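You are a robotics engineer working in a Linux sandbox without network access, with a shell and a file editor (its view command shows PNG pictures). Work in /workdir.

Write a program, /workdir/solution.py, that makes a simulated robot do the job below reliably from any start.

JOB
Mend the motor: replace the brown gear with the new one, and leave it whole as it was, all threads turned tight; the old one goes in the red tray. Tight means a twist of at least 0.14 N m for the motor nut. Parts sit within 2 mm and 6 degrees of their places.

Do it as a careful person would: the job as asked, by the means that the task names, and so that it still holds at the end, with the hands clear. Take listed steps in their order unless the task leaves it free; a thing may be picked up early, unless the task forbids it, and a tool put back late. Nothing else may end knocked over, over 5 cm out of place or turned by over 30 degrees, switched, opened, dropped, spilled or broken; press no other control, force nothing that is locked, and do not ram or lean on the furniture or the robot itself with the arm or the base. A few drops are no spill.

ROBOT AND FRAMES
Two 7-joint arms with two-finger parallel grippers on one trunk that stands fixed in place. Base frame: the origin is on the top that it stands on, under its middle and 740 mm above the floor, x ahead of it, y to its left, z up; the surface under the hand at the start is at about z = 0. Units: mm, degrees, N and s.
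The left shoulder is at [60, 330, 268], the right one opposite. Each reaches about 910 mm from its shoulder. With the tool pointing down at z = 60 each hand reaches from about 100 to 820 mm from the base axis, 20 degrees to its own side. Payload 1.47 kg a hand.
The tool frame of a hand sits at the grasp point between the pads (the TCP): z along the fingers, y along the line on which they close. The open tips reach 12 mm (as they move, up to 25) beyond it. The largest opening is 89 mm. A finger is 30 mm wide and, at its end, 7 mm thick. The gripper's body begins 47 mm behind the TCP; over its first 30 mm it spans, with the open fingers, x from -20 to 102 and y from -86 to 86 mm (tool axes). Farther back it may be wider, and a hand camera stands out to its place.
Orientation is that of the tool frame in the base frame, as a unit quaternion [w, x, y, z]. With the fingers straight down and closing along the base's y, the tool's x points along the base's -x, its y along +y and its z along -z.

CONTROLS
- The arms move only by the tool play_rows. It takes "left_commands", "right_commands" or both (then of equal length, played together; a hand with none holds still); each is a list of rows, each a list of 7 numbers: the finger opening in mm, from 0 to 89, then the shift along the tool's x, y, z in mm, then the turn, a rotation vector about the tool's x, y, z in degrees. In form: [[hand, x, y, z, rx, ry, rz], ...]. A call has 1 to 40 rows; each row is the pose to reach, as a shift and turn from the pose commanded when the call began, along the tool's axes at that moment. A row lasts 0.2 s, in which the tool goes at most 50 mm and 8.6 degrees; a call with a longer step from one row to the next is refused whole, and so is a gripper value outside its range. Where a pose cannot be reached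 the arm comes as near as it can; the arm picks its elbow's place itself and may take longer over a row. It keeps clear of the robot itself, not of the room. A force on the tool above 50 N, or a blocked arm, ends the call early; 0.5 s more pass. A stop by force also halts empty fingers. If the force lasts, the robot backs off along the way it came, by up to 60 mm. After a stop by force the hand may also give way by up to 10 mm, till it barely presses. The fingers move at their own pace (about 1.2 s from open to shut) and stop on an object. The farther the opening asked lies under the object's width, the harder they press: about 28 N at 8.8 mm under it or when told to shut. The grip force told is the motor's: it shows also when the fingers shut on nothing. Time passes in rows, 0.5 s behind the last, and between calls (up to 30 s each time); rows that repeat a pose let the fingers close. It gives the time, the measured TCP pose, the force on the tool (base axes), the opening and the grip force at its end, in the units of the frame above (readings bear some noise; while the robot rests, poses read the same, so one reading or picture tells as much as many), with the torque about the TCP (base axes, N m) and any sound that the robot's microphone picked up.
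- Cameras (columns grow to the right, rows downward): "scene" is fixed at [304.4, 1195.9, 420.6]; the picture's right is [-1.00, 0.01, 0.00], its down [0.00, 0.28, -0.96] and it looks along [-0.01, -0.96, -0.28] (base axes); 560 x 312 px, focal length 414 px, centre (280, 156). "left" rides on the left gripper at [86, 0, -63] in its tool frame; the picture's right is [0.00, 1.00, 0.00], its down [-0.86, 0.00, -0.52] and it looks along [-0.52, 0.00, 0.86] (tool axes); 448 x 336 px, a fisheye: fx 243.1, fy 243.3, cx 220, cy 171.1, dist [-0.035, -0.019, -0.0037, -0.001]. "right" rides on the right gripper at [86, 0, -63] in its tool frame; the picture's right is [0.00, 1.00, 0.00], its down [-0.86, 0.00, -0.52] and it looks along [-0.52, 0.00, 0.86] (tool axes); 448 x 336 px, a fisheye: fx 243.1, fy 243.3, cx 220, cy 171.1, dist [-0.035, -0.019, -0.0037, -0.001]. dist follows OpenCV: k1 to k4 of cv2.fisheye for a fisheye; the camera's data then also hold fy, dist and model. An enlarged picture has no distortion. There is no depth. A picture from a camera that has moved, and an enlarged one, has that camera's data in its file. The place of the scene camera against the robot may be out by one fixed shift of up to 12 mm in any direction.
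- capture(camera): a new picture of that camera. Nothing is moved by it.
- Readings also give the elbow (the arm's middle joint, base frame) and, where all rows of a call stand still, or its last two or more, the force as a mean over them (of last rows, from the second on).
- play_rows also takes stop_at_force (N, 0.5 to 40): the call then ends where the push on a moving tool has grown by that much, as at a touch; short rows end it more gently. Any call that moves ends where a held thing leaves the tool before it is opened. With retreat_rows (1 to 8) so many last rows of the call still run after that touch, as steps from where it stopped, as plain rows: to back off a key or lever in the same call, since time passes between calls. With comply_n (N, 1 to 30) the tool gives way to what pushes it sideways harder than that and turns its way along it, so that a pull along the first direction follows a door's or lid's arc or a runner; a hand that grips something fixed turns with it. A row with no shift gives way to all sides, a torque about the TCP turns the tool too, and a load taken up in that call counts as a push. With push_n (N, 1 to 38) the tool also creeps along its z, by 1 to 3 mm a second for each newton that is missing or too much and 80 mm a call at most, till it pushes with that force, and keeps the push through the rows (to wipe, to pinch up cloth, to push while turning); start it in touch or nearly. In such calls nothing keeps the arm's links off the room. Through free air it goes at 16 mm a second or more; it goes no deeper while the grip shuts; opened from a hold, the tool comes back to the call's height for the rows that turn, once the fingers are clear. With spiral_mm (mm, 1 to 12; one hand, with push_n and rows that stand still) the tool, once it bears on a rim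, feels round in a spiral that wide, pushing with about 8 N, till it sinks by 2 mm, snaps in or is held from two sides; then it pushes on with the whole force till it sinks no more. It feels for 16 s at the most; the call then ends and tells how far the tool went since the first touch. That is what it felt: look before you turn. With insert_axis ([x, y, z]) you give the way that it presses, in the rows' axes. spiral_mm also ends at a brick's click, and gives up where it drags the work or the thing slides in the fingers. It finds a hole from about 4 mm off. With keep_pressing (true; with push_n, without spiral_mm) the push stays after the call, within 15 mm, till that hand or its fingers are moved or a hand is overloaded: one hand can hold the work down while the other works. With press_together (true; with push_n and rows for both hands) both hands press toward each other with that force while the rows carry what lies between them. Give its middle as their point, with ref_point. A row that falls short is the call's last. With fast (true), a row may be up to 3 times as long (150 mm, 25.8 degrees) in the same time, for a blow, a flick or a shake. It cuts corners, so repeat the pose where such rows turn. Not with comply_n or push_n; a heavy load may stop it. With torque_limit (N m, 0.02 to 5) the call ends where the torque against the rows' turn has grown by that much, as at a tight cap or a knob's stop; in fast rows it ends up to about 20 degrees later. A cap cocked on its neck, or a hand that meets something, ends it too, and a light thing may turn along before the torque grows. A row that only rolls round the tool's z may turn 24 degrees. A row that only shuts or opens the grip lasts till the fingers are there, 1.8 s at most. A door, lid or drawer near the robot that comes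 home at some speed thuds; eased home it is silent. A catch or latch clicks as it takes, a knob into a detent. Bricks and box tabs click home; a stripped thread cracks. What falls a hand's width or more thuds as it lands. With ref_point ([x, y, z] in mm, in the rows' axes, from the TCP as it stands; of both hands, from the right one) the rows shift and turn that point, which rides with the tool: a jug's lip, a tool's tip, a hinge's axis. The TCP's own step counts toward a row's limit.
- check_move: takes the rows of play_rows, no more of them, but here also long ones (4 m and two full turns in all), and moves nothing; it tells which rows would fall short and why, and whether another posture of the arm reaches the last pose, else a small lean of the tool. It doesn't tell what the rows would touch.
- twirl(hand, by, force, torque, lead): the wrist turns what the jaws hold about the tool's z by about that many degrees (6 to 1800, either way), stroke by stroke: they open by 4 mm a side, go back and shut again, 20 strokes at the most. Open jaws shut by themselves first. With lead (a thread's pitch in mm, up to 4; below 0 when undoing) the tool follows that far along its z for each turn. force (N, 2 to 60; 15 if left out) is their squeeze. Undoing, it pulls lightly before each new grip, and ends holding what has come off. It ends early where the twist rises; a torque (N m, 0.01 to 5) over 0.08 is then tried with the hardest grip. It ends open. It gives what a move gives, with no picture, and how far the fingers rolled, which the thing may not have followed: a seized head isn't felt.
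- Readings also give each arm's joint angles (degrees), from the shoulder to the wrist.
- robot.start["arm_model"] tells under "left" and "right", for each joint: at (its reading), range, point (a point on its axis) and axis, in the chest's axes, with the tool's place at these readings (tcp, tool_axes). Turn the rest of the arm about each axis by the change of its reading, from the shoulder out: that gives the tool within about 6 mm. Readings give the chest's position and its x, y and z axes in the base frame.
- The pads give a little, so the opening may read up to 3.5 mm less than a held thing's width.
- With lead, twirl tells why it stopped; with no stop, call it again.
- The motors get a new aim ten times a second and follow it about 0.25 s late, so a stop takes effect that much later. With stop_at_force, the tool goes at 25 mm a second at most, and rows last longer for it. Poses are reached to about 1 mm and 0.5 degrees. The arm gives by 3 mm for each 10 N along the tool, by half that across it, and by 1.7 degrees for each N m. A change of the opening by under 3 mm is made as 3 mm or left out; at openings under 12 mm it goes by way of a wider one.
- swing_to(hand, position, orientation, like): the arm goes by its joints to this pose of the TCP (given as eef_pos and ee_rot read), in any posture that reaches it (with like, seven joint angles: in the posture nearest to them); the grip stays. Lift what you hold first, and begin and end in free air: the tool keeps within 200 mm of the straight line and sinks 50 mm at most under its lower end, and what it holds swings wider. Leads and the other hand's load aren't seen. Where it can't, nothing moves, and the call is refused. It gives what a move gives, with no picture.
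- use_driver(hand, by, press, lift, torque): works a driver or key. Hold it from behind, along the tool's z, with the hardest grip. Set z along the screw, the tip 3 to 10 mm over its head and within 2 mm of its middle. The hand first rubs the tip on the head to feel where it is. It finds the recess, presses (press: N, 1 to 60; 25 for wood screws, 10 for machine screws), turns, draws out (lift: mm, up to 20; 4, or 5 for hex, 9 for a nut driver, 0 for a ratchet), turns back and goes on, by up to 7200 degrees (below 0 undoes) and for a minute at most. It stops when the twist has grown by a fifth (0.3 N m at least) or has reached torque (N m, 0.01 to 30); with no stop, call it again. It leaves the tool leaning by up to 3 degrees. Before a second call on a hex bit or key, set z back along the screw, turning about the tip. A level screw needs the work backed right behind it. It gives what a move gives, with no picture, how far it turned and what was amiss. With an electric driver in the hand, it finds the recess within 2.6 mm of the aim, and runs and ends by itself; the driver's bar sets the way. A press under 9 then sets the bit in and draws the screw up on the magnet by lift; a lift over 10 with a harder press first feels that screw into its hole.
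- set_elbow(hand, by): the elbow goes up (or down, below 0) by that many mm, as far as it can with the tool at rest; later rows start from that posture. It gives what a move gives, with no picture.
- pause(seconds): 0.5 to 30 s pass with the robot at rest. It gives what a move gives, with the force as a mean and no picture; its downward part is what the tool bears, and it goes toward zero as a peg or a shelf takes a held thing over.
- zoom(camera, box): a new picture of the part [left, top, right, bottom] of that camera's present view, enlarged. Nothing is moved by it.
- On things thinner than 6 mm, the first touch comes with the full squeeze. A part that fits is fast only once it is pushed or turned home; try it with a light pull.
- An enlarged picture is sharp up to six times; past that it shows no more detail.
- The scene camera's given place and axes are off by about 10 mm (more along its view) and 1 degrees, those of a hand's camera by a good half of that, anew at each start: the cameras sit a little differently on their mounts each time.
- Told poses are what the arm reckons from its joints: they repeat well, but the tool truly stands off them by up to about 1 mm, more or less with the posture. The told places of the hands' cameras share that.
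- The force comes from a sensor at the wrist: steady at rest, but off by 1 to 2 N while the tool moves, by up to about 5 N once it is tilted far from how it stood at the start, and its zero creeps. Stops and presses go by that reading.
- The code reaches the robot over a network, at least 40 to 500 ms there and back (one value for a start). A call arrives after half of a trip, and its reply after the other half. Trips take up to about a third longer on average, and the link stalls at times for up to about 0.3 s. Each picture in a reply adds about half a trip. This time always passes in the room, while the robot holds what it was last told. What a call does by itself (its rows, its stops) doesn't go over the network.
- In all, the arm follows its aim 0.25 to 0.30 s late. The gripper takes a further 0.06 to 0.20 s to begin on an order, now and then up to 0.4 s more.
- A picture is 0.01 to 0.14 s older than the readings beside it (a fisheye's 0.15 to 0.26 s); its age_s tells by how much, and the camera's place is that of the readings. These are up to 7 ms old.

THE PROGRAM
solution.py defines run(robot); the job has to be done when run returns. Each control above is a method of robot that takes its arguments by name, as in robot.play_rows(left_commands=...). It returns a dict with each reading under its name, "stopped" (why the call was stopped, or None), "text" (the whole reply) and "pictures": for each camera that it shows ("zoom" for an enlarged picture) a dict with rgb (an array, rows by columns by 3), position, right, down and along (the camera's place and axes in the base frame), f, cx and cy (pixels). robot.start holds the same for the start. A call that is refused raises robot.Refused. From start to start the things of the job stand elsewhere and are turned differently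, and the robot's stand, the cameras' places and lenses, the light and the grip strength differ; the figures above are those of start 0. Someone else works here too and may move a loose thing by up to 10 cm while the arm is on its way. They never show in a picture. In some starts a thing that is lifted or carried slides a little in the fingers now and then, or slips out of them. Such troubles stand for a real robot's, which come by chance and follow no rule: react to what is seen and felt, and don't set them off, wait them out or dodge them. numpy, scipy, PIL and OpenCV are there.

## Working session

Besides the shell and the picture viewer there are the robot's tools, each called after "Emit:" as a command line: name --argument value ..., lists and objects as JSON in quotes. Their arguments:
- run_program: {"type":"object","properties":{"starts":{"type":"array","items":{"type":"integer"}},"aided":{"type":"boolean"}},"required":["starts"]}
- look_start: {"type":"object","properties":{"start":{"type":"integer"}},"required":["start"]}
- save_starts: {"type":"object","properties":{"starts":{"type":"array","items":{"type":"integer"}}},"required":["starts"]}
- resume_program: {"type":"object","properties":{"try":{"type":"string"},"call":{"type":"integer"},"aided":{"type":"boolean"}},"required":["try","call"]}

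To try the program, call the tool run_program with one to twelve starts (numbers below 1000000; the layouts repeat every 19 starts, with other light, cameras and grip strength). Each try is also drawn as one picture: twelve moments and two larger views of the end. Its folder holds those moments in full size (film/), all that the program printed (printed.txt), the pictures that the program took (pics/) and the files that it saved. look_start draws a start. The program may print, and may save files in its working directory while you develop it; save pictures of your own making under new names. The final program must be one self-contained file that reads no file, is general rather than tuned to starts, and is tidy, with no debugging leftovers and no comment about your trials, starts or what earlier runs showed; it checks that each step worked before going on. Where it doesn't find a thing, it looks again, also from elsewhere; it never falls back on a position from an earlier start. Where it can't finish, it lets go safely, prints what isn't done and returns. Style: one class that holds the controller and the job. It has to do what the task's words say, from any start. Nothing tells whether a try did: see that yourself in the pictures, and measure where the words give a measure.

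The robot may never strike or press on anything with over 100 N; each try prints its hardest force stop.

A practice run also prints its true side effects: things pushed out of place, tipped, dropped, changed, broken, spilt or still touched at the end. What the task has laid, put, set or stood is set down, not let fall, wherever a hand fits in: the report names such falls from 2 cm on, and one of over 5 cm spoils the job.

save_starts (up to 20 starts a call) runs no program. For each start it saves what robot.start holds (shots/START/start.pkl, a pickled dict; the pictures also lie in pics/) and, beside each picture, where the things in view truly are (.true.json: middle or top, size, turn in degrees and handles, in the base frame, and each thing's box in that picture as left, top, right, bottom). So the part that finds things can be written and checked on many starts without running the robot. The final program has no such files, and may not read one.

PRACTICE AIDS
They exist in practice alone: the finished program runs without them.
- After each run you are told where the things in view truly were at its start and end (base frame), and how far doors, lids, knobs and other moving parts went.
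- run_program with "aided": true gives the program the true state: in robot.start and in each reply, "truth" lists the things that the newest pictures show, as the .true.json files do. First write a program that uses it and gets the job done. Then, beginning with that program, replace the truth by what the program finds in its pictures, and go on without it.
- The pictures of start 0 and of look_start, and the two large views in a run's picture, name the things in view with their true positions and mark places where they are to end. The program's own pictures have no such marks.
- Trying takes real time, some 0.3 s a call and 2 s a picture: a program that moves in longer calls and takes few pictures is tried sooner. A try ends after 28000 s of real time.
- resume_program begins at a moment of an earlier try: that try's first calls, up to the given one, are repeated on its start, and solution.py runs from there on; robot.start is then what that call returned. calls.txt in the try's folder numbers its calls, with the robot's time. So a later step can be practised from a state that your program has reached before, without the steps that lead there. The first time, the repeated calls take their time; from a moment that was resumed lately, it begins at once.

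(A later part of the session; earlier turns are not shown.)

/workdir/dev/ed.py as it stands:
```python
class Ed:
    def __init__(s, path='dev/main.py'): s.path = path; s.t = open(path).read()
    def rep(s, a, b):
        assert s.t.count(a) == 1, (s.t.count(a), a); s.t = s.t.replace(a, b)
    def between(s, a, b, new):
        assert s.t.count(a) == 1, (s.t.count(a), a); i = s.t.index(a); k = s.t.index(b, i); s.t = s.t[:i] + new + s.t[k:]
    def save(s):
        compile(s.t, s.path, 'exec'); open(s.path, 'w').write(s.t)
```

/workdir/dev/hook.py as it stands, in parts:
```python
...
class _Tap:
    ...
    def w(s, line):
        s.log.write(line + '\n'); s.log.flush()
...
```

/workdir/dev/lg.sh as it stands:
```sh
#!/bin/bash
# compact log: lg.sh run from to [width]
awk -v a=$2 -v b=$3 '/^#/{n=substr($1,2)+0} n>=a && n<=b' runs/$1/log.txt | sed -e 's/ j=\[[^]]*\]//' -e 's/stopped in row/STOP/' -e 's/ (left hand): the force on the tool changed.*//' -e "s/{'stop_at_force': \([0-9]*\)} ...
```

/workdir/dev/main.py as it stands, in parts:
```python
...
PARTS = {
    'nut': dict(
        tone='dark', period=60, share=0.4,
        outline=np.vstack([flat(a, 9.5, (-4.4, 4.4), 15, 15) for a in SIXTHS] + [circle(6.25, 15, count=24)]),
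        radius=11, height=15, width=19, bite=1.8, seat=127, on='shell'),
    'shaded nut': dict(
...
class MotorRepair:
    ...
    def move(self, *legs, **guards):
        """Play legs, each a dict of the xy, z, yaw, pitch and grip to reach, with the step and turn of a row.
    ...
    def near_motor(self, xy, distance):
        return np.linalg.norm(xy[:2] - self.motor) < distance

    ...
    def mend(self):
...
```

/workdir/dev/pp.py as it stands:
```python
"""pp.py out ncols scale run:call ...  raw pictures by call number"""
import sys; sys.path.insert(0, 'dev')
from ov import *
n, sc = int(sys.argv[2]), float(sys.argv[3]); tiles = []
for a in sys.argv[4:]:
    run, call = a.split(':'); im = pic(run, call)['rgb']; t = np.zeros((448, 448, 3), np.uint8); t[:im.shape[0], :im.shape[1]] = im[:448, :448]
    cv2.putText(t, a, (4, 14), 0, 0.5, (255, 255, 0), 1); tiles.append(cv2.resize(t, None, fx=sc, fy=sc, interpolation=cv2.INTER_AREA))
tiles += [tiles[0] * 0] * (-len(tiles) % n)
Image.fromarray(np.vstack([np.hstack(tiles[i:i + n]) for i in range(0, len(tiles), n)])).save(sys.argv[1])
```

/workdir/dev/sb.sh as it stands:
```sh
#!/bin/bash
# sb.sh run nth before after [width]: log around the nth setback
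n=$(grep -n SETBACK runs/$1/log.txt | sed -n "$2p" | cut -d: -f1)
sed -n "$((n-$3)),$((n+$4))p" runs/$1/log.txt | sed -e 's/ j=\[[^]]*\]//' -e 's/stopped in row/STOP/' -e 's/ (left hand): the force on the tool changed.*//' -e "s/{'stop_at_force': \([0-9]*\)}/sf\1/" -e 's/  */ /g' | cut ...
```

```bash
cd /workdir && python3 - <<'E'
import sys; sys.path.insert(0,'dev')
from ed import Ed
e=Ed()
e.rep("""        free = self.move(dict(z=self.aim[2] + 20, step=4), stop_at_force=6)
        if not (free and part['height'] - 3 < self.now['left_gripper_width'] < 2 * part['radius'] + 5):
""","""        if not (part['height'] - 3 < self.now['left_gripper_width'] < 2 * part['radius'] + 5
                and self.move(dict(z=self.aim[2] + 20, step=4), stop_at_force=6)):
""")
e.save()
E
cat > dev/fuzz.py <<'E'


# ---- development only: let go of parts on the way, to practise the recovery
_SEED, _P, _NAMES = 1, 0.45, ('nut', 'washer', 'bearing', 'brown gear', 'new gear', 'retainer', 'shell')
_plain = _Tap.__getattr__
def _fuzzy(s, name):
    f = _plain(s, name)
    if name != 'play_rows': return f
    def call(**kw):
        job = s.__dict__.get('job'); rows = kw.get('left_commands')
        if job and job.held and rows and len(kw) == 1 and rows[0][0] == 0 and np.hypot(*rows[-1][1:3]) > 80 and len(rows) < 33:
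            key = (job.held, job.near_motor(job.aim, 45))
            if key not in s.tried and job.held in _NAMES:
                s.tried.add(key)
                if s.rng.random() < _P:
                    k = int(s.rng.integers(1 if key[1] else 2, max(len(rows) - 4, 3)))
                    rows = [list(r) for r in rows] + [list(rows[-1]) for _ in range(7)]
                    for r in rows[k:k + 3]: r[0] = PARTS[job.held]['width'] + 5
                    s.w(f'    DROP {key} row {k}/{len(rows) - 7}'); print('(drop)', end=' '); kw = dict(left_commands=rows)
        return f(**kw)
    return call
_Tap.__getattr__ = _fuzzy
def _note(self, *what):
    if what[0] == 'SETBACK':
        self.robot.setbacks += 1
        if self.robot.setbacks > 22: raise KeyError('too many setbacks')
    self.robot.w('    ' + ' '.join(str(np.round(w, 2)) if not isinstance(w, (str, dict)) and w is not None else str(w) for w in what))
MotorRepair.note = _note
def run(robot):
    tap = _Tap(robot); job = tap.job = MotorRepair(tap); tap.tried = set()
    tap.rng = np.random.default_rng(_SEED + int(abs(sum(robot.start['left_eef_pos']) * 10)) + int(robot.start['pictures']['left']['rgb'].sum() % 1000))
    plain = job.attempt
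    def attempt(step, *names):
        before = tap.setbacks; job.limit = before + 6
        return plain(step, *names)
    job.attempt = attempt
    note = job.note
    def noting(*what):
        note(*what)
        if what[0] == 'SETBACK' and (tap.setbacks > job.limit or 'not found' in what[1]): raise KeyError('gave up')
    job.note = noting
    try:
        job.mend()
    except Exception as e:
        tap.w(traceback.format_exc()[-900:]); print('FAILED', repr(e), tap.n)
E
cat dev/main.py dev/hook.py dev/fuzz.py > solution.py && python3 -c "import solution"
```

```text
(no output)
```

Emit:
run_program --starts '[0,1,2,3,4,5,6,7]' --aided true

```text
start 0: the program ran to its end; ended at 644 s after 300 calls; force stops 0; side effects: none; picture: runs/028_start0/film.png
truly, at the start (base frame, mm): gear middle [416.0, 496.0, 26.0], turned -135.0 degrees; motor shell middle [227.0, 261.0, 83.0], turned -135.0 degrees; red axle washer middle [227.0, 261.0, 124.0], turned -135.0 degrees; motor nut middle [227.0, 261.0, 134.0], turned -135.0 degrees; red tray top [504.0, 549.0, 16.0], turned -135.0 degrees; hub motor leaflet middle [363.0, 42.0, 133.0], turned -134.0 degrees; red tray middle [504.0, 549.0, 24.0], turned -135.0 degrees; motor parts board middle [373.0, 362.0, 10.0], turned -135.0 degrees; motor core middle [227.0, 261.0, 74.0], turned -135.0 degrees
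truly, at the end (base frame, mm): gear middle [208.0, 279.0, 81.0], turned 166.0 degrees; gear middle [253.0, 267.0, 81.0], turned -135.0 degrees; blue gear retainer middle [222.0, 265.0, 94.0], turned -134.0 degrees; axle bearing middle [227.0, 260.0, 105.0], turned -139.0 degrees; motor shell middle [227.0, 260.0, 83.0], turned -134.0 degrees; red axle washer middle [227.0, 260.0, 124.0], turned -135.0 degrees; motor nut middle [227.0, 261.0, 134.0], turned -12.0 degrees; brown gear middle [505.0, 549.0, 22.0], turned -135.0 degrees; red tray top [504.0, 549.0, 16.0], turned -135.0 degrees; motor core middle [227.0, 261.0, 74.0], turned -135.0 degrees; hub motor leaflet middle [363.0, 42.0, 133.0], turned -134.0 degrees; motor parts board middle [373.0, 362.0, 10.0], turned -135.0 degrees
(drop) Setback: the nut slipped out of the fingers
(drop) Setback: the washer slipped out of the fingers
Setback: the nut has shifted in the fingers
The motor is mended.

start 1: the program ran to its end; ended at 288 s after 135 calls; force stops 2, the hardest at 50 N; side effects: none; picture: runs/028_start1/film.png
truly, at the start (base frame, mm): gear middle [416.0, 426.0, 26.0], turned -135.0 degrees; motor shell middle [227.0, 190.0, 83.0], turned -135.0 degrees; red axle washer middle [227.0, 190.0, 124.0], turned -135.0 degrees; motor nut middle [227.0, 190.0, 134.0], turned -135.0 degrees; red tray top [504.0, 479.0, 16.0], turned -135.0 degrees; hub motor leaflet middle [441.0, 59.0, 133.0], turned -134.0 degrees; red tray middle [504.0, 479.0, 24.0], turned -135.0 degrees; motor core middle [227.0, 190.0, 74.0], turned -135.0 degrees; motor parts board middle [373.0, 291.0, 10.0], turned -135.0 degrees
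truly, at the end (base frame, mm): gear middle [416.0, 426.0, 26.0], turned -135.0 degrees; motor shell middle [227.0, 190.0, 83.0], turned -135.0 degrees; red axle washer middle [227.0, 190.0, 125.0], turned -135.0 degrees; motor nut middle [583.0, 358.0, 20.0], turned -107.0 degrees; red tray top [504.0, 479.0, 16.0], turned -135.0 degrees; red tray middle [504.0, 479.0, 24.0], turned -135.0 degrees; red plug middle [695.0, 261.0, 6.0], turned 45.0 degrees; red plug middle [665.0, 232.0, 6.0], turned 45.0 degrees; purple plug middle [740.0, 307.0, 6.0], turned 45.0 degrees; purple plug middle [770.0, 336.0, 6.0], turned 45.0 degrees; motor parts board middle [373.0, 291.0, 10.0], turned -135.0 degrees; blue plug middle [815.0, 382.0, 6.0], turned 45.0 degrees; red lead middle [747.0, 180.0, 3.0]; purple lead middle [822.0, 255.0, 3.0]; hub motor leaflet middle [441.0, 59.0, 133.0], turned -134.0 degrees; blue lead middle [897.0, 329.0, 3.0]
(drop) Setback: the nut slipped out of the fingers
Setback: the arm was stopped on its way
Setback: the arm was stopped on its way
Setback: the arm was stopped on its way
Setback: the arm was stopped on its way
Setback: the arm was stopped on its way
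Setback: the arm was stopped on its way
FAILED KeyError('gave up') 135

start 2: the program ran to its end; ended at 879 s after 399 calls; force stops 0; side effects: none; picture: runs/028_start2/film.png
truly, at the start (base frame, mm): gear middle [416.0, 426.0, 26.0], turned -135.0 degrees; motor shell middle [227.0, 190.0, 83.0], turned -135.0 degrees; red axle washer middle [227.0, 190.0, 124.0], turned -135.0 degrees; motor nut middle [227.0, 190.0, 134.0], turned -135.0 degrees; red tray top [504.0, 479.0, 16.0], turned -135.0 degrees; hub motor leaflet middle [435.0, 57.0, 133.0], turned -135.0 degrees; red tray middle [504.0, 479.0, 24.0], turned -135.0 degrees; motor core middle [227.0, 190.0, 74.0], turned -135.0 degrees
truly, at the end (base frame, mm): gear middle [208.0, 209.0, 81.0], turned 166.0 degrees; gear middle [253.0, 197.0, 81.0], turned -135.0 degrees; blue gear retainer middle [222.0, 195.0, 94.0], turned -135.0 degrees; axle bearing middle [228.0, 190.0, 105.0], turned -137.0 degrees; motor shell middle [227.0, 190.0, 83.0], turned -135.0 degrees; red axle washer middle [227.0, 190.0, 124.0], turned -135.0 degrees; motor nut middle [227.0, 190.0, 134.0], turned -92.0 degrees; brown gear middle [505.0, 479.0, 22.0], turned -135.0 degrees; red tray top [504.0, 479.0, 16.0], turned -135.0 degrees; motor core middle [227.0, 190.0, 74.0], turned -135.0 degrees; hub motor leaflet middle [435.0, 57.0, 133.0], turned -135.0 degrees; motor parts board middle [373.0, 291.0, 10.0], turned -135.0 degrees
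(drop) Setback: the nut slipped out of the fingers
(drop) Setback: the washer slipped out of the fingers
Setback: the washer could not be gripped
(drop) Setback: the bearing slipped out of the fingers
Setback: the bearing could not be gripped
Setback: the bearing could not be gripped
Setback: the bearing could not be gripped
Setback: the bearing could not be gripped
(drop) Setback: the bearing slipped out of the fingers
The motor is mended.

start 3: the program ran to its end; ended at 147 s after 65 calls; force stops 0; side effects: none; picture: runs/028_start3/film.png
truly, at the start (base frame, mm): gear middle [416.0, 426.0, 26.0], turned -135.0 degrees; motor shell middle [227.0, 190.0, 83.0], turned -135.0 degrees; red axle washer middle [227.0, 190.0, 124.0], turned -135.0 degrees; motor nut middle [227.0, 190.0, 134.0], turned -135.0 degrees; red tray top [504.0, 479.0, 16.0], turned -135.0 degrees; hub motor leaflet middle [446.0, 43.0, 133.0], turned -134.0 degrees; red tray middle [504.0, 479.0, 24.0], turned -135.0 degrees; motor parts board middle [373.0, 291.0, 10.0], turned -135.0 degrees; motor core middle [227.0, 190.0, 74.0], turned -135.0 degrees
truly, at the end (base frame, mm): gear middle [416.0, 426.0, 26.0], turned -135.0 degrees; motor shell middle [227.0, 190.0, 83.0], turned -135.0 degrees; red axle washer middle [227.0, 190.0, 125.0], turned -135.0 degrees; motor nut middle [305.0, 239.0, 20.0], turned 34.0 degrees; red tray top [504.0, 479.0, 16.0], turned -135.0 degrees; motor core middle [227.0, 190.0, 74.0], turned -135.0 degrees; motor parts board middle [373.0, 291.0, 10.0], turned -135.0 degrees; hub motor leaflet middle [446.0, 43.0, 133.0], turned -134.0 degrees; red tray middle [504.0, 479.0, 24.0], turned -135.0 degrees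; red plug middle [665.0, 232.0, 6.0], turned 45.0 degrees
(drop) Setback: the nut slipped out of the fingers
Setback: row 1 steps farther than a row can; nothing moved
Setback: row 1 steps farther than a row can; nothing moved
Setback: row 1 steps farther than a row can; nothing moved
Setback: row 1 steps farther than a row can; nothing moved
Setback: row 1 steps farther than a row can; nothing moved
Setback: row 1 steps farther than a row can; nothing moved
FAILED KeyError('gave up') 59

start 4: the program ran to its end; ended at 390 s after 171 calls; force stops 0; side effects: none; picture: runs/028_start4/film.png
truly, at the start (base frame, mm): gear middle [451.0, 532.0, 26.0], turned -135.0 degrees; motor shell middle [262.0, 296.0, 83.0], turned -135.0 degrees; red axle washer middle [262.0, 296.0, 124.0], turned -135.0 degrees; motor nut middle [262.0, 296.0, 134.0], turned -135.0 degrees; red tray top [539.0, 585.0, 16.0], turned -135.0 degrees; hub motor leaflet middle [412.0, 98.0, 133.0], turned -135.0 degrees; motor parts board middle [409.0, 398.0, 10.0], turned -135.0 degrees; red tray middle [539.0, 585.0, 24.0], turned -135.0 degrees; motor core middle [262.0, 296.0, 74.0], turned -135.0 degrees
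truly, at the end (base frame, mm): gear middle [451.0, 532.0, 26.0], turned -135.0 degrees; gear middle [255.0, 270.0, 81.0], turned -135.0 degrees; gear middle [288.0, 303.0, 81.0], turned -135.0 degrees; blue gear retainer middle [367.0, 467.0, 19.0], turned -35.0 degrees; axle bearing middle [457.0, 435.0, 16.0], turned -134.0 degrees; motor shell middle [396.0, 372.0, 51.0], turned -135.0 degrees; red axle washer middle [486.0, 406.0, 15.0], turned -125.0 degrees; motor nut middle [498.0, 442.0, 20.0], turned 16.0 degrees; brown gear middle [244.0, 315.0, 81.0], turned -135.0 degrees; red tray top [539.0, 585.0, 16.0], turned -135.0 degrees; motor parts board middle [409.0, 397.0, 10.0], turned -135.0 degrees; motor core middle [262.0, 296.0, 74.0], turned -135.0 degrees; red tray middle [539.0, 585.0, 24.0], turned -135.0 degrees; hub motor leaflet middle [412.0, 98.0, 133.0], turned -135.0 degrees; red plug middle [700.0, 338.0, 6.0], turned 45.0 degrees; red plug middle [730.0, 368.0, 6.0], turned 45.0 degrees
(drop) Setback: the washer slipped out of the fingers
(drop) Setback: the retainer slipped out of the fingers
Setback: the retainer could not be gripped
Setback: the retainer could not be gripped
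Setback: the retainer could not be gripped
Setback: the retainer could not be gripped
Setback: the retainer could not be gripped
Setback: the retainer could not be gripped
FAILED KeyError('gave up') 171

start 5: the program ran to its end; ended at 750 s after 327 calls; force stops 0; side effects: none; picture: runs/028_start5/film.png
truly, at the start (base frame, mm): gear middle [486.0, 426.0, 26.0], turned -135.0 degrees; motor shell middle [298.0, 190.0, 83.0], turned -135.0 degrees; red axle washer middle [298.0, 190.0, 124.0], turned -135.0 degrees; motor nut middle [298.0, 190.0, 134.0], turned -135.0 degrees; red tray top [575.0, 479.0, 16.0], turned -135.0 degrees; hub motor leaflet middle [501.0, 34.0, 133.0], turned -135.0 degrees; motor core middle [298.0, 190.0, 74.0], turned -135.0 degrees; red tray middle [575.0, 479.0, 24.0], turned -135.0 degrees
truly, at the end (base frame, mm): gear middle [278.0, 210.0, 81.0], turned 76.0 degrees; gear middle [324.0, 197.0, 81.0], turned -135.0 degrees; blue gear retainer middle [293.0, 195.0, 94.0], turned -135.0 degrees; axle bearing middle [297.0, 190.0, 105.0], turned -107.0 degrees; motor shell middle [297.0, 190.0, 83.0], turned -135.0 degrees; red axle washer middle [298.0, 190.0, 124.0], turned -134.0 degrees; motor nut middle [298.0, 190.0, 134.0], turned 39.0 degrees; brown gear middle [576.0, 479.0, 22.0], turned -135.0 degrees; red tray top [575.0, 479.0, 16.0], turned -135.0 degrees; motor core middle [298.0, 190.0, 74.0], turned -135.0 degrees; hub motor leaflet middle [501.0, 34.0, 133.0], turned -135.0 degrees; motor parts board middle [444.0, 291.0, 10.0], turned -135.0 degrees
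(drop) Setback: the bearing slipped out of the fingers
(drop) Setback: the new gear slipped out of the fingers
(drop) Setback: the washer slipped out of the fingers
The motor is mended.

start 6: the program ran to its end; ended at 364 s after 213 calls; force stops 0; side effects: none; picture: runs/028_start6/film.png
truly, at the start (base frame, mm): gear middle [451.0, 532.0, 26.0], turned -135.0 degrees; motor shell middle [262.0, 296.0, 83.0], turned -135.0 degrees; red axle washer middle [262.0, 296.0, 124.0], turned -135.0 degrees; motor nut middle [262.0, 296.0, 134.0], turned -135.0 degrees; red tray top [539.0, 585.0, 16.0], turned -135.0 degrees; hub motor leaflet middle [486.0, 171.0, 133.0], turned -135.0 degrees; motor parts board middle [409.0, 398.0, 10.0], turned -135.0 degrees; motor core middle [262.0, 296.0, 74.0], turned -135.0 degrees; red tray middle [539.0, 585.0, 24.0], turned -135.0 degrees
truly, at the end (base frame, mm): gear middle [451.0, 532.0, 26.0], turned -135.0 degrees; gear middle [255.0, 270.0, 81.0], turned -133.0 degrees; gear middle [288.0, 303.0, 81.0], turned -133.0 degrees; blue gear retainer middle [301.0, 376.0, 20.0], turned 21.0 degrees; axle bearing middle [458.0, 436.0, 16.0], turned -135.0 degrees; motor shell middle [400.0, 378.0, 51.0], turned -142.0 degrees; red axle washer middle [483.0, 405.0, 15.0], turned -96.0 degrees; motor nut middle [496.0, 452.0, 20.0], turned 16.0 degrees; brown gear middle [244.0, 314.0, 81.0], turned -133.0 degrees; red tray top [539.0, 585.0, 16.0], turned -135.0 degrees; motor core middle [262.0, 296.0, 74.0], turned -135.0 degrees; motor parts board middle [409.0, 397.0, 10.0], turned -135.0 degrees; hub motor leaflet middle [486.0, 171.0, 133.0], turned -135.0 degrees; red tray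 middle [539.0, 585.0, 24.0], turned -135.0 degrees
(drop) Setback: the washer slipped out of the fingers
(drop) Setback: the washer slipped out of the fingers
(drop) Setback: the shell slipped out of the fingers
(drop) Setback: the retainer slipped out of the fingers
Setback: the retainer could not be gripped
Setback: the retainer could not be gripped
Setback: the retainer could not be gripped
Setback: the retainer could not be gripped
Setback: the retainer could not be gripped
Setback: the retainer could not be gripped
FAILED KeyError('gave up') 213

start 7: the program ran to its end; ended at 727 s after 350 calls; force stops 0; side effects: none; picture: runs/028_start7/film.png
truly, at the start (base frame, mm): gear middle [451.0, 532.0, 26.0], turned -135.0 degrees; motor shell middle [262.0, 296.0, 83.0], turned -135.0 degrees; red axle washer middle [262.0, 296.0, 124.0], turned -135.0 degrees; motor nut middle [262.0, 296.0, 134.0], turned -135.0 degrees; red tray top [539.0, 585.0, 16.0], turned -135.0 degrees; motor parts board middle [409.0, 398.0, 10.0], turned -135.0 degrees; hub motor leaflet middle [471.0, 155.0, 133.0], turned -135.0 degrees; red tray middle [539.0, 585.0, 24.0], turned -135.0 degrees; motor core middle [262.0, 296.0, 74.0], turned -135.0 degrees
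truly, at the end (base frame, mm): gear middle [243.0, 315.0, 81.0], turned -135.0 degrees; gear middle [288.0, 303.0, 81.0], turned -135.0 degrees; blue gear retainer middle [258.0, 301.0, 94.0], turned -135.0 degrees; axle bearing middle [263.0, 296.0, 105.0], turned -107.0 degrees; motor shell middle [263.0, 296.0, 83.0], turned -134.0 degrees; red axle washer middle [262.0, 296.0, 124.0], turned 45.0 degrees; motor nut middle [262.0, 296.0, 134.0], turned -121.0 degrees; brown gear middle [538.0, 585.0, 22.0], turned -16.0 degrees; red tray top [539.0, 585.0, 16.0], turned -135.0 degrees; motor core middle [262.0, 296.0, 74.0], turned -135.0 degrees; hub motor leaflet middle [471.0, 155.0, 133.0], turned -135.0 degrees; motor parts board middle [409.0, 397.0, 10.0], turned -135.0 degrees
(drop) Setback: the nut slipped out of the fingers
(drop) Setback: the bearing slipped out of the fingers
(drop) Setback: the brown gear slipped out of the fingers
(drop) Setback: the washer slipped out of the fingers
(drop) Setback: the nut slipped out of the fingers
The motor is mended.
```

```bash
cd /workdir && dev/sb.sh 028_start1 1 4 62 200 | grep -v 'fit '; echo .....;  dev/sb.sh 028_start3 1 4 32 200 | grep -v 'fit '
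```

```text
#45 t=130.2 play sf7 p=[227.2, 190.9, 176.0] y=-105.0 F=[0.2, 0.0, -0.1] Mz=0.0 w=19.2 
 DROP ('nut', np.True_) row 6/16
#46 t=135.7 play p=[461.2, 344.0, 54.8] y=-133.6 F=[0.0, 0.0, 0.3] Mz=-0.01 w=0.0 heard: thud
#47 t=137.4 play p=[461.2, 344.0, 54.7] y=-133.6 F=[0.1, 0.1, 0.1] Mz=-0.01 w=28.2 
 SETBACK the nut slipped out of the fingers
#48 t=140.6 play p=[343.7, 267.5, 176.7] y=-133.5 F=[0.1, 0.2, 0.2] Mz=0.0 w=28.2 
#49 zoom red axle washer [227.0, 190.0, 125.0] y-135.0 t0; motor nut [583.0, 358.0, 20.0] y-107.0 t159
#50 t=142.5 play p=[344.1, 267.3, 239.9] y=-133.5 F=[0.3, 0.0, 0.2] Mz=0.0 w=28.2 
#51 t=143.8 swin {'position': [316.72992014881703, 238.03219718163788, 340.0]} p=[316.5, 238.2, 340.4] y=-133.6 F=[0.0, 0.4, 0.5] Mz=-0.01 w=28.2 
#52 t=145.7 play p=[316.6, 238.1, 339.9] y=-133.7 F=[0.2, 0.3, 0.0] Mz=-0.01 w=89.0 
#53 zoom 
 search nut [344.3 267.01] [ 0.45 400.7 142.81 35. ] [ 0.32 282.5 169.81 35. ] [ 0.31 278.9 163.81 12. ] [ 0.3 395.3 169.21 12. ]
#54 zoom 
#55 zoom 
#56 zoom 
#57 t=152.1 swin {'position': [338.0078998849725, 246.54559936477204, 330.0]} p=[338.5, 246.6, 330.1] y=-133.7 F=[0.0, 0.5, 0.1] Mz=-0.03 w=89.0 
#58 t=153.2 play p=[338.1, 246.4, 329.9] y=-133.7 F=[0.1, 0.5, -0.2] Mz=-0.02 w=89.0 
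#59 zoom 
 newcomers [ 141.24 577.53 354.88 -137.96]
#60 t=159.7 play p=[579.3, 356.9, 141.8] y=-14.5 F=[-20.3, 5.0, 34.0] Mz=-0.68 w=30.4 
 SETBACK the arm was stopped on its way
#61 t=161.4 play p=[577.8, 354.9, 158.9] y=-13.5 F=[-1.9, 1.9, -1.5] Mz=-0.04 w=28.5 
#62 t=162.5 swin {'position': [577.8, 354.9, 158.9]} p=[577.6, 354.8, 158.8] y=-13.4 F=[-0.5, 0.5, -0.2] Mz=-0.01 w=28.8 
#63 t=166.3 play p=[344.3, 267.3, 177.0] y=-133.7 F=[0.2, 0.2, 0.2] Mz=-0.01 w=28.8 
#64 zoom 
#65 t=168.2 play p=[344.1, 267.0, 239.7] y=-133.6 F=[0.5, 0.1, 0.0] Mz=-0.01 w=28.8 
#66 t=169.5 swin {'position': [316.72992014881703, 238.03219718163788, 340.0]} p=[316.3, 237.9, 340.3] y=-133.4 F=[0.5, 0.0, 0.1] Mz=0.0 w=28.8 
#67 t=171.4 play p=[316.4, 237.8, 339.9] y=-133.4 F=[0.3, 0.2, -0.2] Mz=-0.01 w=89.0 
#68 zoom 
 search nut [344.3 267.01] [ 0.45 400.7 142.81 35. ] [ 0.31 414.5 189.01 12. ] [ 0.3 401.9 175.81 12. ]
#69 zoom 
#70 zoom 
#71 zoom 
#72 t=178.0 swin {'position': [338.0078998849725, 246.54559936477204, 330.0]} p=[338.4, 246.8, 330.4] y=-133.4 F=[0.3, 0.3, -0.1] Mz=-0.01 w=89.0 
#73 t=179.0 play p=[338.3, 246.9, 330.2] y=-133.4 F=[0.1, 0.5, -0.2] Mz=-0.02 w=89.0 
#74 zoom 
 newcomers [ 143.74 577.47 354.97 -138.37]
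#75 t=185.2 play p=[577.4, 355.2, 142.4] y=-13.7 F=[0.5, 0.1, 0.3] Mz=0.0 w=29.1 stops so far: 1, the hardest at 50 N | STOP 19 (left hand): the force on the tool passed its limit at 50 N (the reading
 SETBACK the arm was stopped on its way
#76 t=186.9 play p=[577.7, 355.3, 177.7] y=-13.6 F=[-0.3, 0.7, 0.5] Mz=-0.02 w=28.8 stops so far: 1, the hardest at 50 N
#77 t=188.0 swin {'position': [577.4, 355.2, 177.0]} p=[577.7, 355.2, 177.4] y=-13.6 F=[-0.2, 0.7, 0.3] Mz=-0.02 w=28.8 stops so far: 1, the hardest at 50 N
#78 t=191.8 play p=[343.9, 267.2, 177.1] y=-133.8 F=[0.3, 0.1, 0.1] Mz=0.0 w=29.1 stops so far: 1, the hardest at 50 N
#79 zoom 
#80 t=193.7 play p=[343.5, 267.1, 240.2] y=-133.8 F=[0.6, 0.0, 0.2] Mz=0.0 w=29.1 stops so far: 1, the hardest at 50 N
#81 t=195.1 swin {'position': [316.72992014881703, 238.03219718163788, 340.0]} p=[316.1, 238.1, 340.5] y=-133.7 F=[0.4, 0.3, 0.0] Mz=0.0 w=29.1 stops so far: 1, the hardest at 50 N
#82 t=196.9 play p=[316.3, 238.2, 339.9] y=-133.7 F=[0.4, 0.2, -0.1] Mz=0.0 w=89.0 stops so far: 1, the hardest at 50 N
#83 zoom 
 search nut [344.3 267.01] [ 0.45 400.7 142.81 35. ] [ 0.31 215.3 202.21 60. ] [ 0.31 284.9 172.21 35. ] [ 0.3 393.5 167.41 12. ]
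#84 zoom 
#85 zoom 
.....
#43 t=122.4 play sf7 p=[227.9, 189.6, 176.4] y=-104.7 F=[0.1, 0.0, -0.6] Mz=-0.01 w=18.8 
 DROP ('nut', np.True_) row 2/16
#44 t=127.7 play p=[462.4, 341.8, 55.0] y=-133.8 F=[0.2, 0.2, -0.4] Mz=0.01 w=0.0 heard: thud
#45 t=129.0 play p=[462.4, 341.8, 55.0] y=-133.8 F=[0.2, 0.1, -0.5] Mz=0.02 w=28.0 
 SETBACK the nut slipped out of the fingers
#46 t=132.1 play p=[344.7, 265.7, 176.0] y=-133.8 F=[0.4, 0.4, -0.5] Mz=0.0 w=28.0 
#47 zoom red axle washer [227.0, 190.0, 125.0] y-135.0 t0; motor nut [305.0, 239.0, 20.0] y34.0 t0
#48 t=133.5 play p=[345.0, 265.5, 240.0] y=-133.8 F=[-0.2, 0.3, -0.3] Mz=0.0 w=28.0 
#49 t=134.7 swin {'position': [317.40095173081295, 236.98451727085063, 340.0]} p=[317.6, 237.2, 340.1] y=-133.8 F=[0.1, -0.1, -0.6] Mz=0.01 w=28.0 
#50 t=136.3 play p=[317.7, 237.0, 340.2] y=-133.8 F=[0.2, 0.3, -0.6] Mz=0.0 w=88.8 
#51 zoom 
 search nut [345.11 265.83] [ 0.42 402.71 139.83 60. ] [ 0.41 306.71 240.03 12. ] [ 0.33 284.51 169.23 35. ] [ 0.33 210.11 193.23 35. ]
#52 zoom 
#53 zoom 
#54 zoom 
#55 t=141.5 swin {'position': [340.12677884892537, 244.04147835238504, 330.0]} p=[340.3, 243.9, 330.4] y=-133.9 F=[0.1, 0.1, -0.5] Mz=0.0 w=88.8 
#56 t=142.4 play p=[340.1, 243.9, 330.3] y=-134.0 F=[0.2, 0.2, -0.7] Mz=0.01 w=88.8 
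#57 zoom 
 newcomers [142.93 302.05 235.46 45.16] [ 2.54 581.13 355.88 57.78] [ 1.5 624.27 400.64 -135.29] [ 3.14 444.79 476.36 135.88]
#58 t=145.8 play p=[301.5, 235.5, 176.3] y=-133.8 F=[0.1, 0.4, -0.6] Mz=0.01 w=28.8 
#59 zoom 
 SETBACK row 1 steps farther than a row can; nothing moved
 SETBACK row 1 steps farther than a row can; nothing moved
 SETBACK row 1 steps farther than a row can; nothing moved
 SETBACK row 1 steps farther than a row can; nothing moved
 SETBACK row 1 steps farther than a row can; nothing moved
 SETBACK row 1 steps farther than a row can; nothing moved
ine 54, in _answer
```

```bash
cd /workdir && dev/lg.sh 028_start3 52 59 170 | grep -A3 -E '#5[39]'; dev/lg.sh 028_start1 60 61 400; rm -f /tmp/m.png; python3 dev/pp.py /tmp/m.png 3 1 028_start3:51 028_start3:53 028_start3:59 028_start1:59 028_start1:49; ls runs/028_start1/film | head -20
```

```text
#53 zoom 
 fit nut loose=1 share=0.43 [ 295.48 231.92 -65.56 -105.09 12.22 -4.83] [-11.23 -8.11 -77.56 26.65 12.22 -4.83]
#54 zoom 
 fit nut loose=1 share=0.17 [ 287.81 174.04 31.87 -126.58 11.62 -9.6 ] [ 3.3 4.81 -3.13 23.16 11.62 -9.6 ]
--
#59 zoom 
 fit nut loose=0 share=0.42 [305. 238.97 12. -73.16 0. 0. ] [ 2.95 3.5 0. -29.31 0. 0. ]
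 fit shaded nut loose=0 share=0.21 [307.37 242.47 12. -25.77 0. 0. ] [ 5.32 7.01 0. 18.09 0. 0. ]
 fit nut loose=1 share=0.50 [305.53 239.81 14.68 -84.58 0.28 0.35] [ 3.48 4.35 2.68 -40.72 0.28 0.35]
#60 t=159.7 play p=[579.3, 356.9, 141.8] y=-14.5 F=[-20.3, 5.0, 34.0] Mz=-0.68 w=30.4 
 SETBACK the arm was stopped on its way
#61 t=161.4 play p=[577.8, 354.9, 158.9] y=-13.5 F=[-1.9, 1.9, -1.5] Mz=-0.04 w=28.5 
00_0s.png
01_18s.png
02_37s.png
03_55s.png
04_76s.png
05_95s.png
06_122s.png
07_144s.png
08_171s.png
09_210s.png
10_252s.png
11_288s.png
```

View /tmp/m.png

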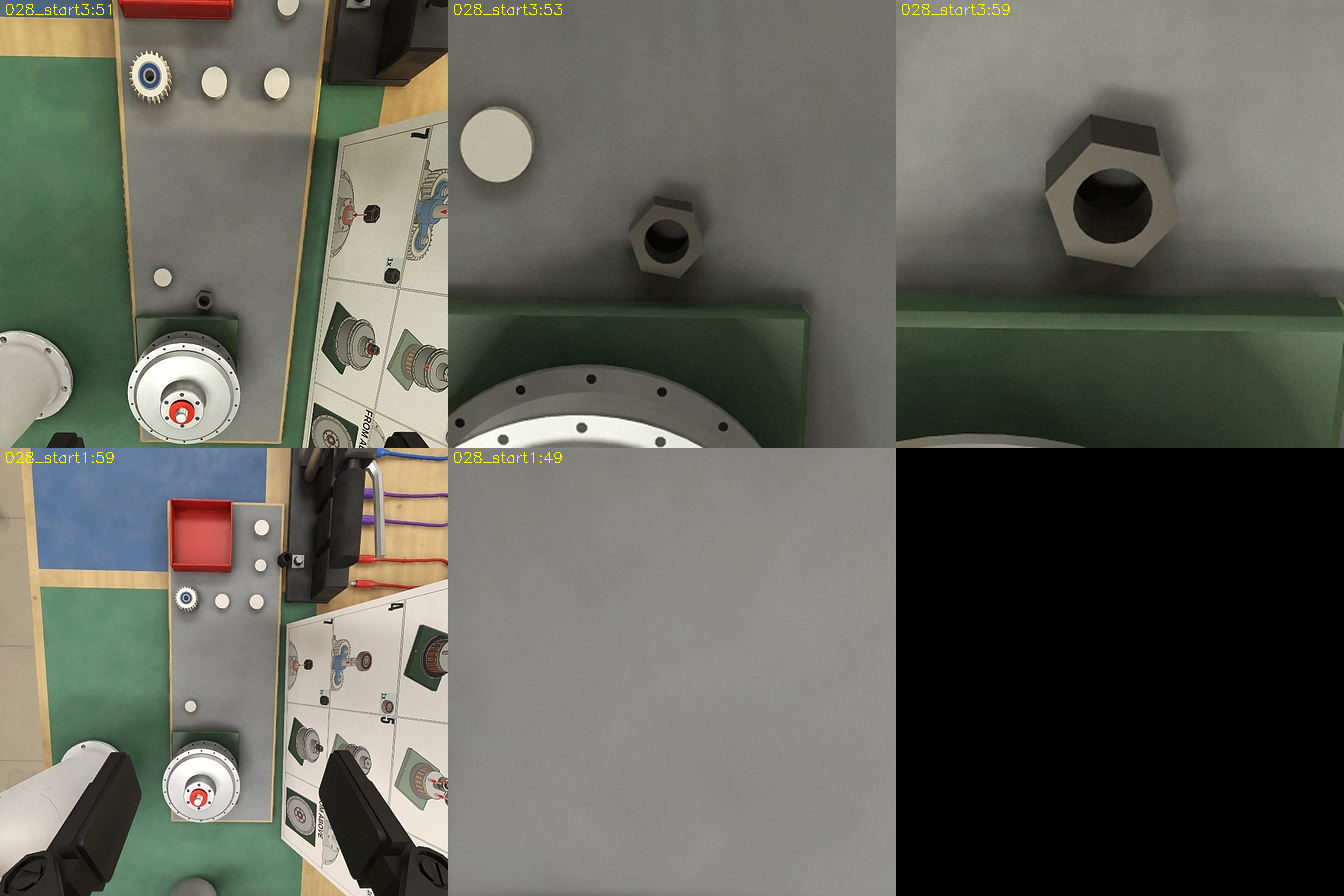

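View /workdir/runs/028_start1/film.png

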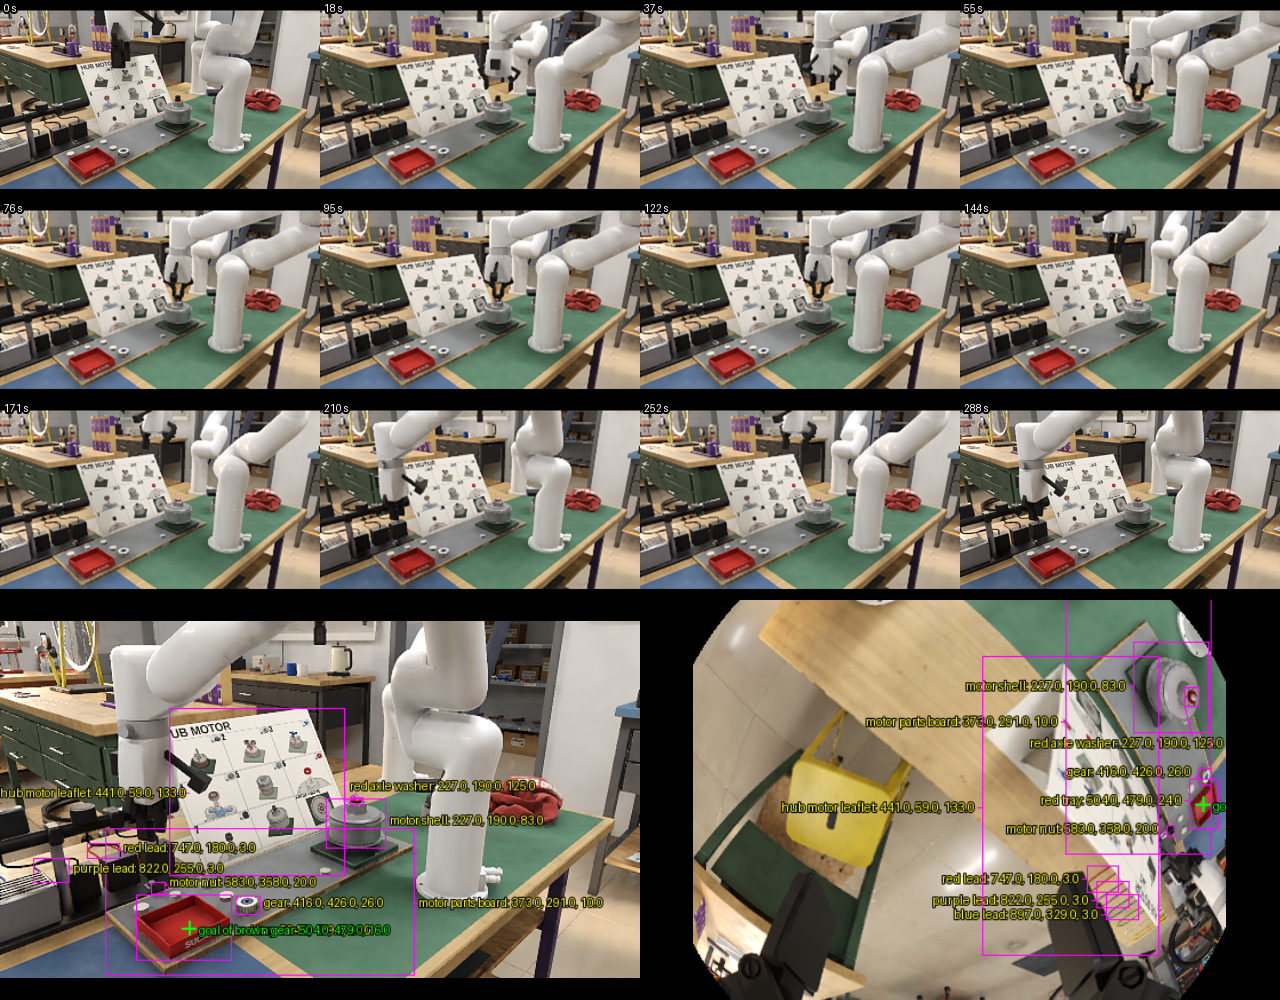

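```bash
cd /workdir && dev/sb.sh 028_start4 2 2 36 170 | grep -v swin; echo ....; dev/sb.sh 028_start6 4 2 36 170 | grep -v swin;
```

```text
#115 t=288.2 play p=[409.6, 474.9, 60.6] y=-111.8 F=[-0.3, 0.2, -0.2] Mz=0.03 w=0.0 
#116 t=289.8 play p=[409.5, 474.9, 60.6] y=-111.6 F=[-0.3, 0.4, -0.2] Mz=0.02 w=28.9 
 SETBACK the retainer slipped out of the fingers
#117 t=293.6 play p=[335.8, 385.7, 176.8] y=158.5 F=[-0.2, 0.3, -0.2] Mz=0.02 w=28.9 
#118 zoom 
 fit retainer loose=0 share=0.00 [ 340.97 377.21 12. -120.19 0. 0. ] [ 4.8 -8.4 0. -15. 0. 0. ]
 fit retainer loose=1 share=0.00 [ 340.97 377.21 12. -120.19 0. 0. ] [ 4.8 -8.4 0. -15. 0. 0. ]
#119 t=295.9 play p=[335.9, 384.9, 239.7] y=158.5 F=[-0.3, 0.1, -0.5] Mz=0.02 w=28.9 
#121 t=300.6 play p=[308.2, 356.9, 339.6] y=-134.2 F=[0.0, 0.1, -0.5] Mz=0.01 w=88.9 
#122 zoom blue gear retainer [367.0, 467.0, 19.0] y-35.0 t180
 search retainer [336.17 385.61] [ 0.95 364.37 461.81 12. ] [ 0.35 391.37 458.81 12. ] [ 0.35 352.97 486.41 12. ] [ 0.34 348.17 440.21 12. ]
#123 zoom 
 fit retainer loose=1 share=0.83 [364.21 461.33 22.69 -65.57 6.24 0.48] [-0.16 -0.48 10.69 0.62 6.24 0.48]
#124 t=309.4 play p=[364.1, 461.0, 124.9] y=-71.9 F=[0.1, 0.2, -0.1] Mz=0.02 w=30.7 
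#125 zoom 
 fit retainer loose=0 share=0.50 [363.56 460.84 22.69 -65.6 0. 0. ] [-0.66 -0.49 0. -0.03 0. 0. ]
 fit retainer loose=1 share=0.59 [363.39 461.42 23.84 -65.58 0.31 0.04] [-0.82 0.09 1.15 -0.01 -5.93 -0.45]
#126 t=311.9 play p=[364.0, 461.0, 125.0] y=-71.9 F=[0.0, 0.4, -0.2] Mz=0.02 w=30.7 
#127 zoom 
 fit retainer loose=0 share=0.48 [363.56 460.95 22.69 -65.62 0. 0. ] [ 0. 0.11 0. -0.03 0. 0. ]
 fit retainer loose=1 share=0.60 [363.36 461.59 23.94 -65.58 0.44 0.07] [-0.2 0.75 1.25 0.02 0.44 0.07]
#128 t=314.9 play p=[363.0, 461.0, 73.4] y=-71.9 F=[0.0, 0.3, -0.1] Mz=0.02 w=30.7 
#129 t=316.8 play sf5 p=[363.7, 461.2, 55.6] y=-71.9 F=[-0.1, 0.1, -0.1] Mz=0.02 w=30.7 
#130 t=318.6 play p=[363.5, 461.1, 55.6] y=-71.9 F=[0.0, 0.1, 0.1] Mz=0.02 w=0.0 
#131 t=321.1 play p=[363.5, 461.2, 100.9] y=-71.9 F=[-0.2, 0.2, -0.3] Mz=0.01 w=28.9 
 SETBACK the retainer could not be gripped
#132 t=323.1 play p=[363.5, 460.5, 125.4] y=-71.9 F=[-0.1, 0.2, -0.3] Mz=0.01 w=28.9 
#133 zoom 
 fit retainer loose=0 share=0.49 [363.63 460.76 22.69 -65.58 0. 0. ] [ 0.07 -0.19 0. 0.04 0. 0. ]
 fit retainer loose=1 share=0.58 [363.44 461.36 23.89 -65.56 0.34 0.01] [-0.12 0.4 1.21 0.07 0.34 0.01]
#134 t=325.7 play p=[363.4, 460.5, 125.4] y=-71.9 F=[0.1, 0.2, -0.4] Mz=0.01 w=28.9 
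#135 zoom 
 fit retainer loose=0 share=0.51 [363.65 460.68 22.69 -65.64 0. 0. ] [ 0.02 -0.08 0. -0.05 0. 0. ]
 fit retainer loose=1 share=0.61 [363.45 461.37 24.03 -65.58 0.36 0.01] [-0.18 0.61 1.34 0. 0.36 0.01]
#136 t=328.7 play p=[363.2, 460.5, 73.6] y=-71.9 F=[-0.1, 0.1, -0.1] Mz=0.02 w=32.0 
#137 t=330.6 play sf5 p=[363.7, 460.8, 55.5] y=-71.9 F=[-0.2, 0.2, -0.1] Mz=0.02 w=32.0 
#138 t=332.4 play p=[363.6, 460.7, 55.6] y=-71.9 F=[-0.1, 0.3, -0.1] Mz=0.02 w=0.0 
#139 t=334.9 play p=[363.0, 460.4, 100.3] y=-71.9 F=[-0.2, 0.5, -0.3] Mz=0.01 w=28.9 
....
#157 t=285.3 play p=[409.8, 475.8, 60.7] y=-111.8 F=[-0.1, 0.0, 0.4] Mz=0.0 w=0.0 
#158 t=286.7 play p=[409.8, 475.8, 60.6] y=-111.8 F=[-0.1, 0.1, 0.4] Mz=0.01 w=28.9 
 SETBACK the retainer slipped out of the fingers
#159 t=290.1 play p=[336.0, 386.3, 177.0] y=158.6 F=[0.0, 0.0, 0.6] Mz=0.0 w=28.9 
#160 zoom blue gear retainer [301.0, 376.0, 20.0] y21.0 t172
 fit retainer loose=0 share=0.05 [ 338.16 389.82 12. -119.77 0. 0. ] [ 2.12 3.6 0. -15.01 0. 0. ]
 fit retainer loose=1 share=0.06 [ 346.03 388.23 29.76 -123.03 3.66 -2.4 ] [ 9.99 2.01 17.76 -18.26 3.66 -2.4 ]
#161 t=291.4 play p=[336.1, 386.2, 240.5] y=158.6 F=[0.1, -0.1, 0.7] Mz=0.0 w=28.9 
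#163 t=295.0 play p=[308.3, 357.4, 339.7] y=-133.9 F=[-0.2, 0.0, 0.4] Mz=0.0 w=88.8 
#164 zoom 
 search retainer [336.04 386.22] [ 0.63 302.44 368.22 12. ] [ 0.23 296.44 360.42 105. ] [ 0.23 314.44 345.42 35. ] [ 0.22 319.24 389.82 12. ]
#165 zoom 
 fit retainer loose=1 share=0.80 [ 303.91 369.16 25.68 -128.41 -4.39 5.35] [ 1.47 0.94 13.68 0.36 -4.39 5.35]
#166 t=300.6 play p=[303.8, 369.0, 177.1] y=-135.2 F=[0.0, 0.2, 0.3] Mz=0.01 w=30.5 
#167 zoom 
 fit retainer loose=0 share=0.40 [ 304.87 369.9 25.68 -128.02 0. 0. ] [0.96 0.74 0. 0.39 0. 0. ]
 fit retainer loose=1 share=0.51 [ 303.49 369.08 23.59 -128.34 -7.84 5.68] [-0.42 -0.08 -2.1 0.07 -3.45 0.33]
#168 t=302.1 play p=[304.4, 370.0, 177.1] y=-134.7 F=[0.0, -0.1, 0.4] Mz=0.0 w=30.5 
#169 zoom 
 fit retainer loose=0 share=0.40 [ 304.89 370.23 25.68 -127.97 0. 0. ] [0.03 0.33 0. 0.05 0. 0. ]
 fit retainer loose=1 share=0.49 [ 303.56 369.43 23.69 -127.97 -8.83 4.61] [-1.31 -0.47 -2. 0.05 -8.83 4.61]
#170 t=304.6 play p=[304.7, 370.2, 76.4] y=-135.0 F=[-0.2, 0.0, 0.5] Mz=0.01 w=30.5 
#171 t=306.0 play sf5 p=[304.9, 370.1, 57.6] y=-135.0 F=[0.0, 0.0, 0.5] Mz=0.01 w=30.5 
#172 t=307.2 play p=[304.9, 370.1, 57.6] y=-135.0 F=[0.1, 0.1, 0.5] Mz=0.01 w=0.0 
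#173 t=309.4 play p=[304.6, 370.2, 103.0] y=-134.8 F=[-0.2, -0.1, 0.2] Mz=-0.01 w=28.9 
 SETBACK the retainer could not be gripped
#174 t=311.4 play p=[304.6, 370.3, 176.8] y=-134.7 F=[-0.2, -0.1, 0.4] Mz=0.0 w=28.9 
#175 zoom 
 fit retainer loose=0 share=0.40 [ 304.84 370.06 25.68 -127.94 0. 0. ] [-0.05 -0.17 0. 0.03 0. 0. ]
 fit retainer loose=1 share=0.51 [ 303.43 369.21 23.65 -128.26 -8.1 5.24] [-1.47 -1.02 -2.03 -0.29 -8.1 5.24]
#176 t=312.9 play p=[304.6, 370.3, 176.7] y=-134.7 F=[-0.1, 0.0, 0.3] Mz=0.0 w=28.9 
#177 zoom 
 fit retainer loose=0 share=0.38 [ 304.84 370.06 25.68 -127.96 0. 0. ] [ 0. -0.01 0. -0.02 0. 0. ]
 fit retainer loose=1 share=0.49 [ 303.45 369.27 23.83 -128.33 -7.92 5.48] [-1.39 -0.79 -1.85 -0.38 -7.92 5.48]
#178 t=315.4 play p=[304.5, 370.0, 76.1] y=-135.0 F=[-0.1, -0.1, 0.3] Mz=0.01 w=32.1 
#179 t=316.8 play sf5 p=[304.8, 369.7, 58.4] y=-135.0 F=[0.1, 0.1, 0.5] Mz=0.01 w=32.1 
#180 t=318.2 play p=[304.7, 369.7, 58.4] y=-135.0 F=[0.0, 0.2, 0.5] Mz=0.01 w=0.0 
#181 t=320.3 play p=[305.0, 370.1, 103.8] y=-134.8 F=[-0.1, -0.2, 0.4] Mz=0.0 w=28.9 
```

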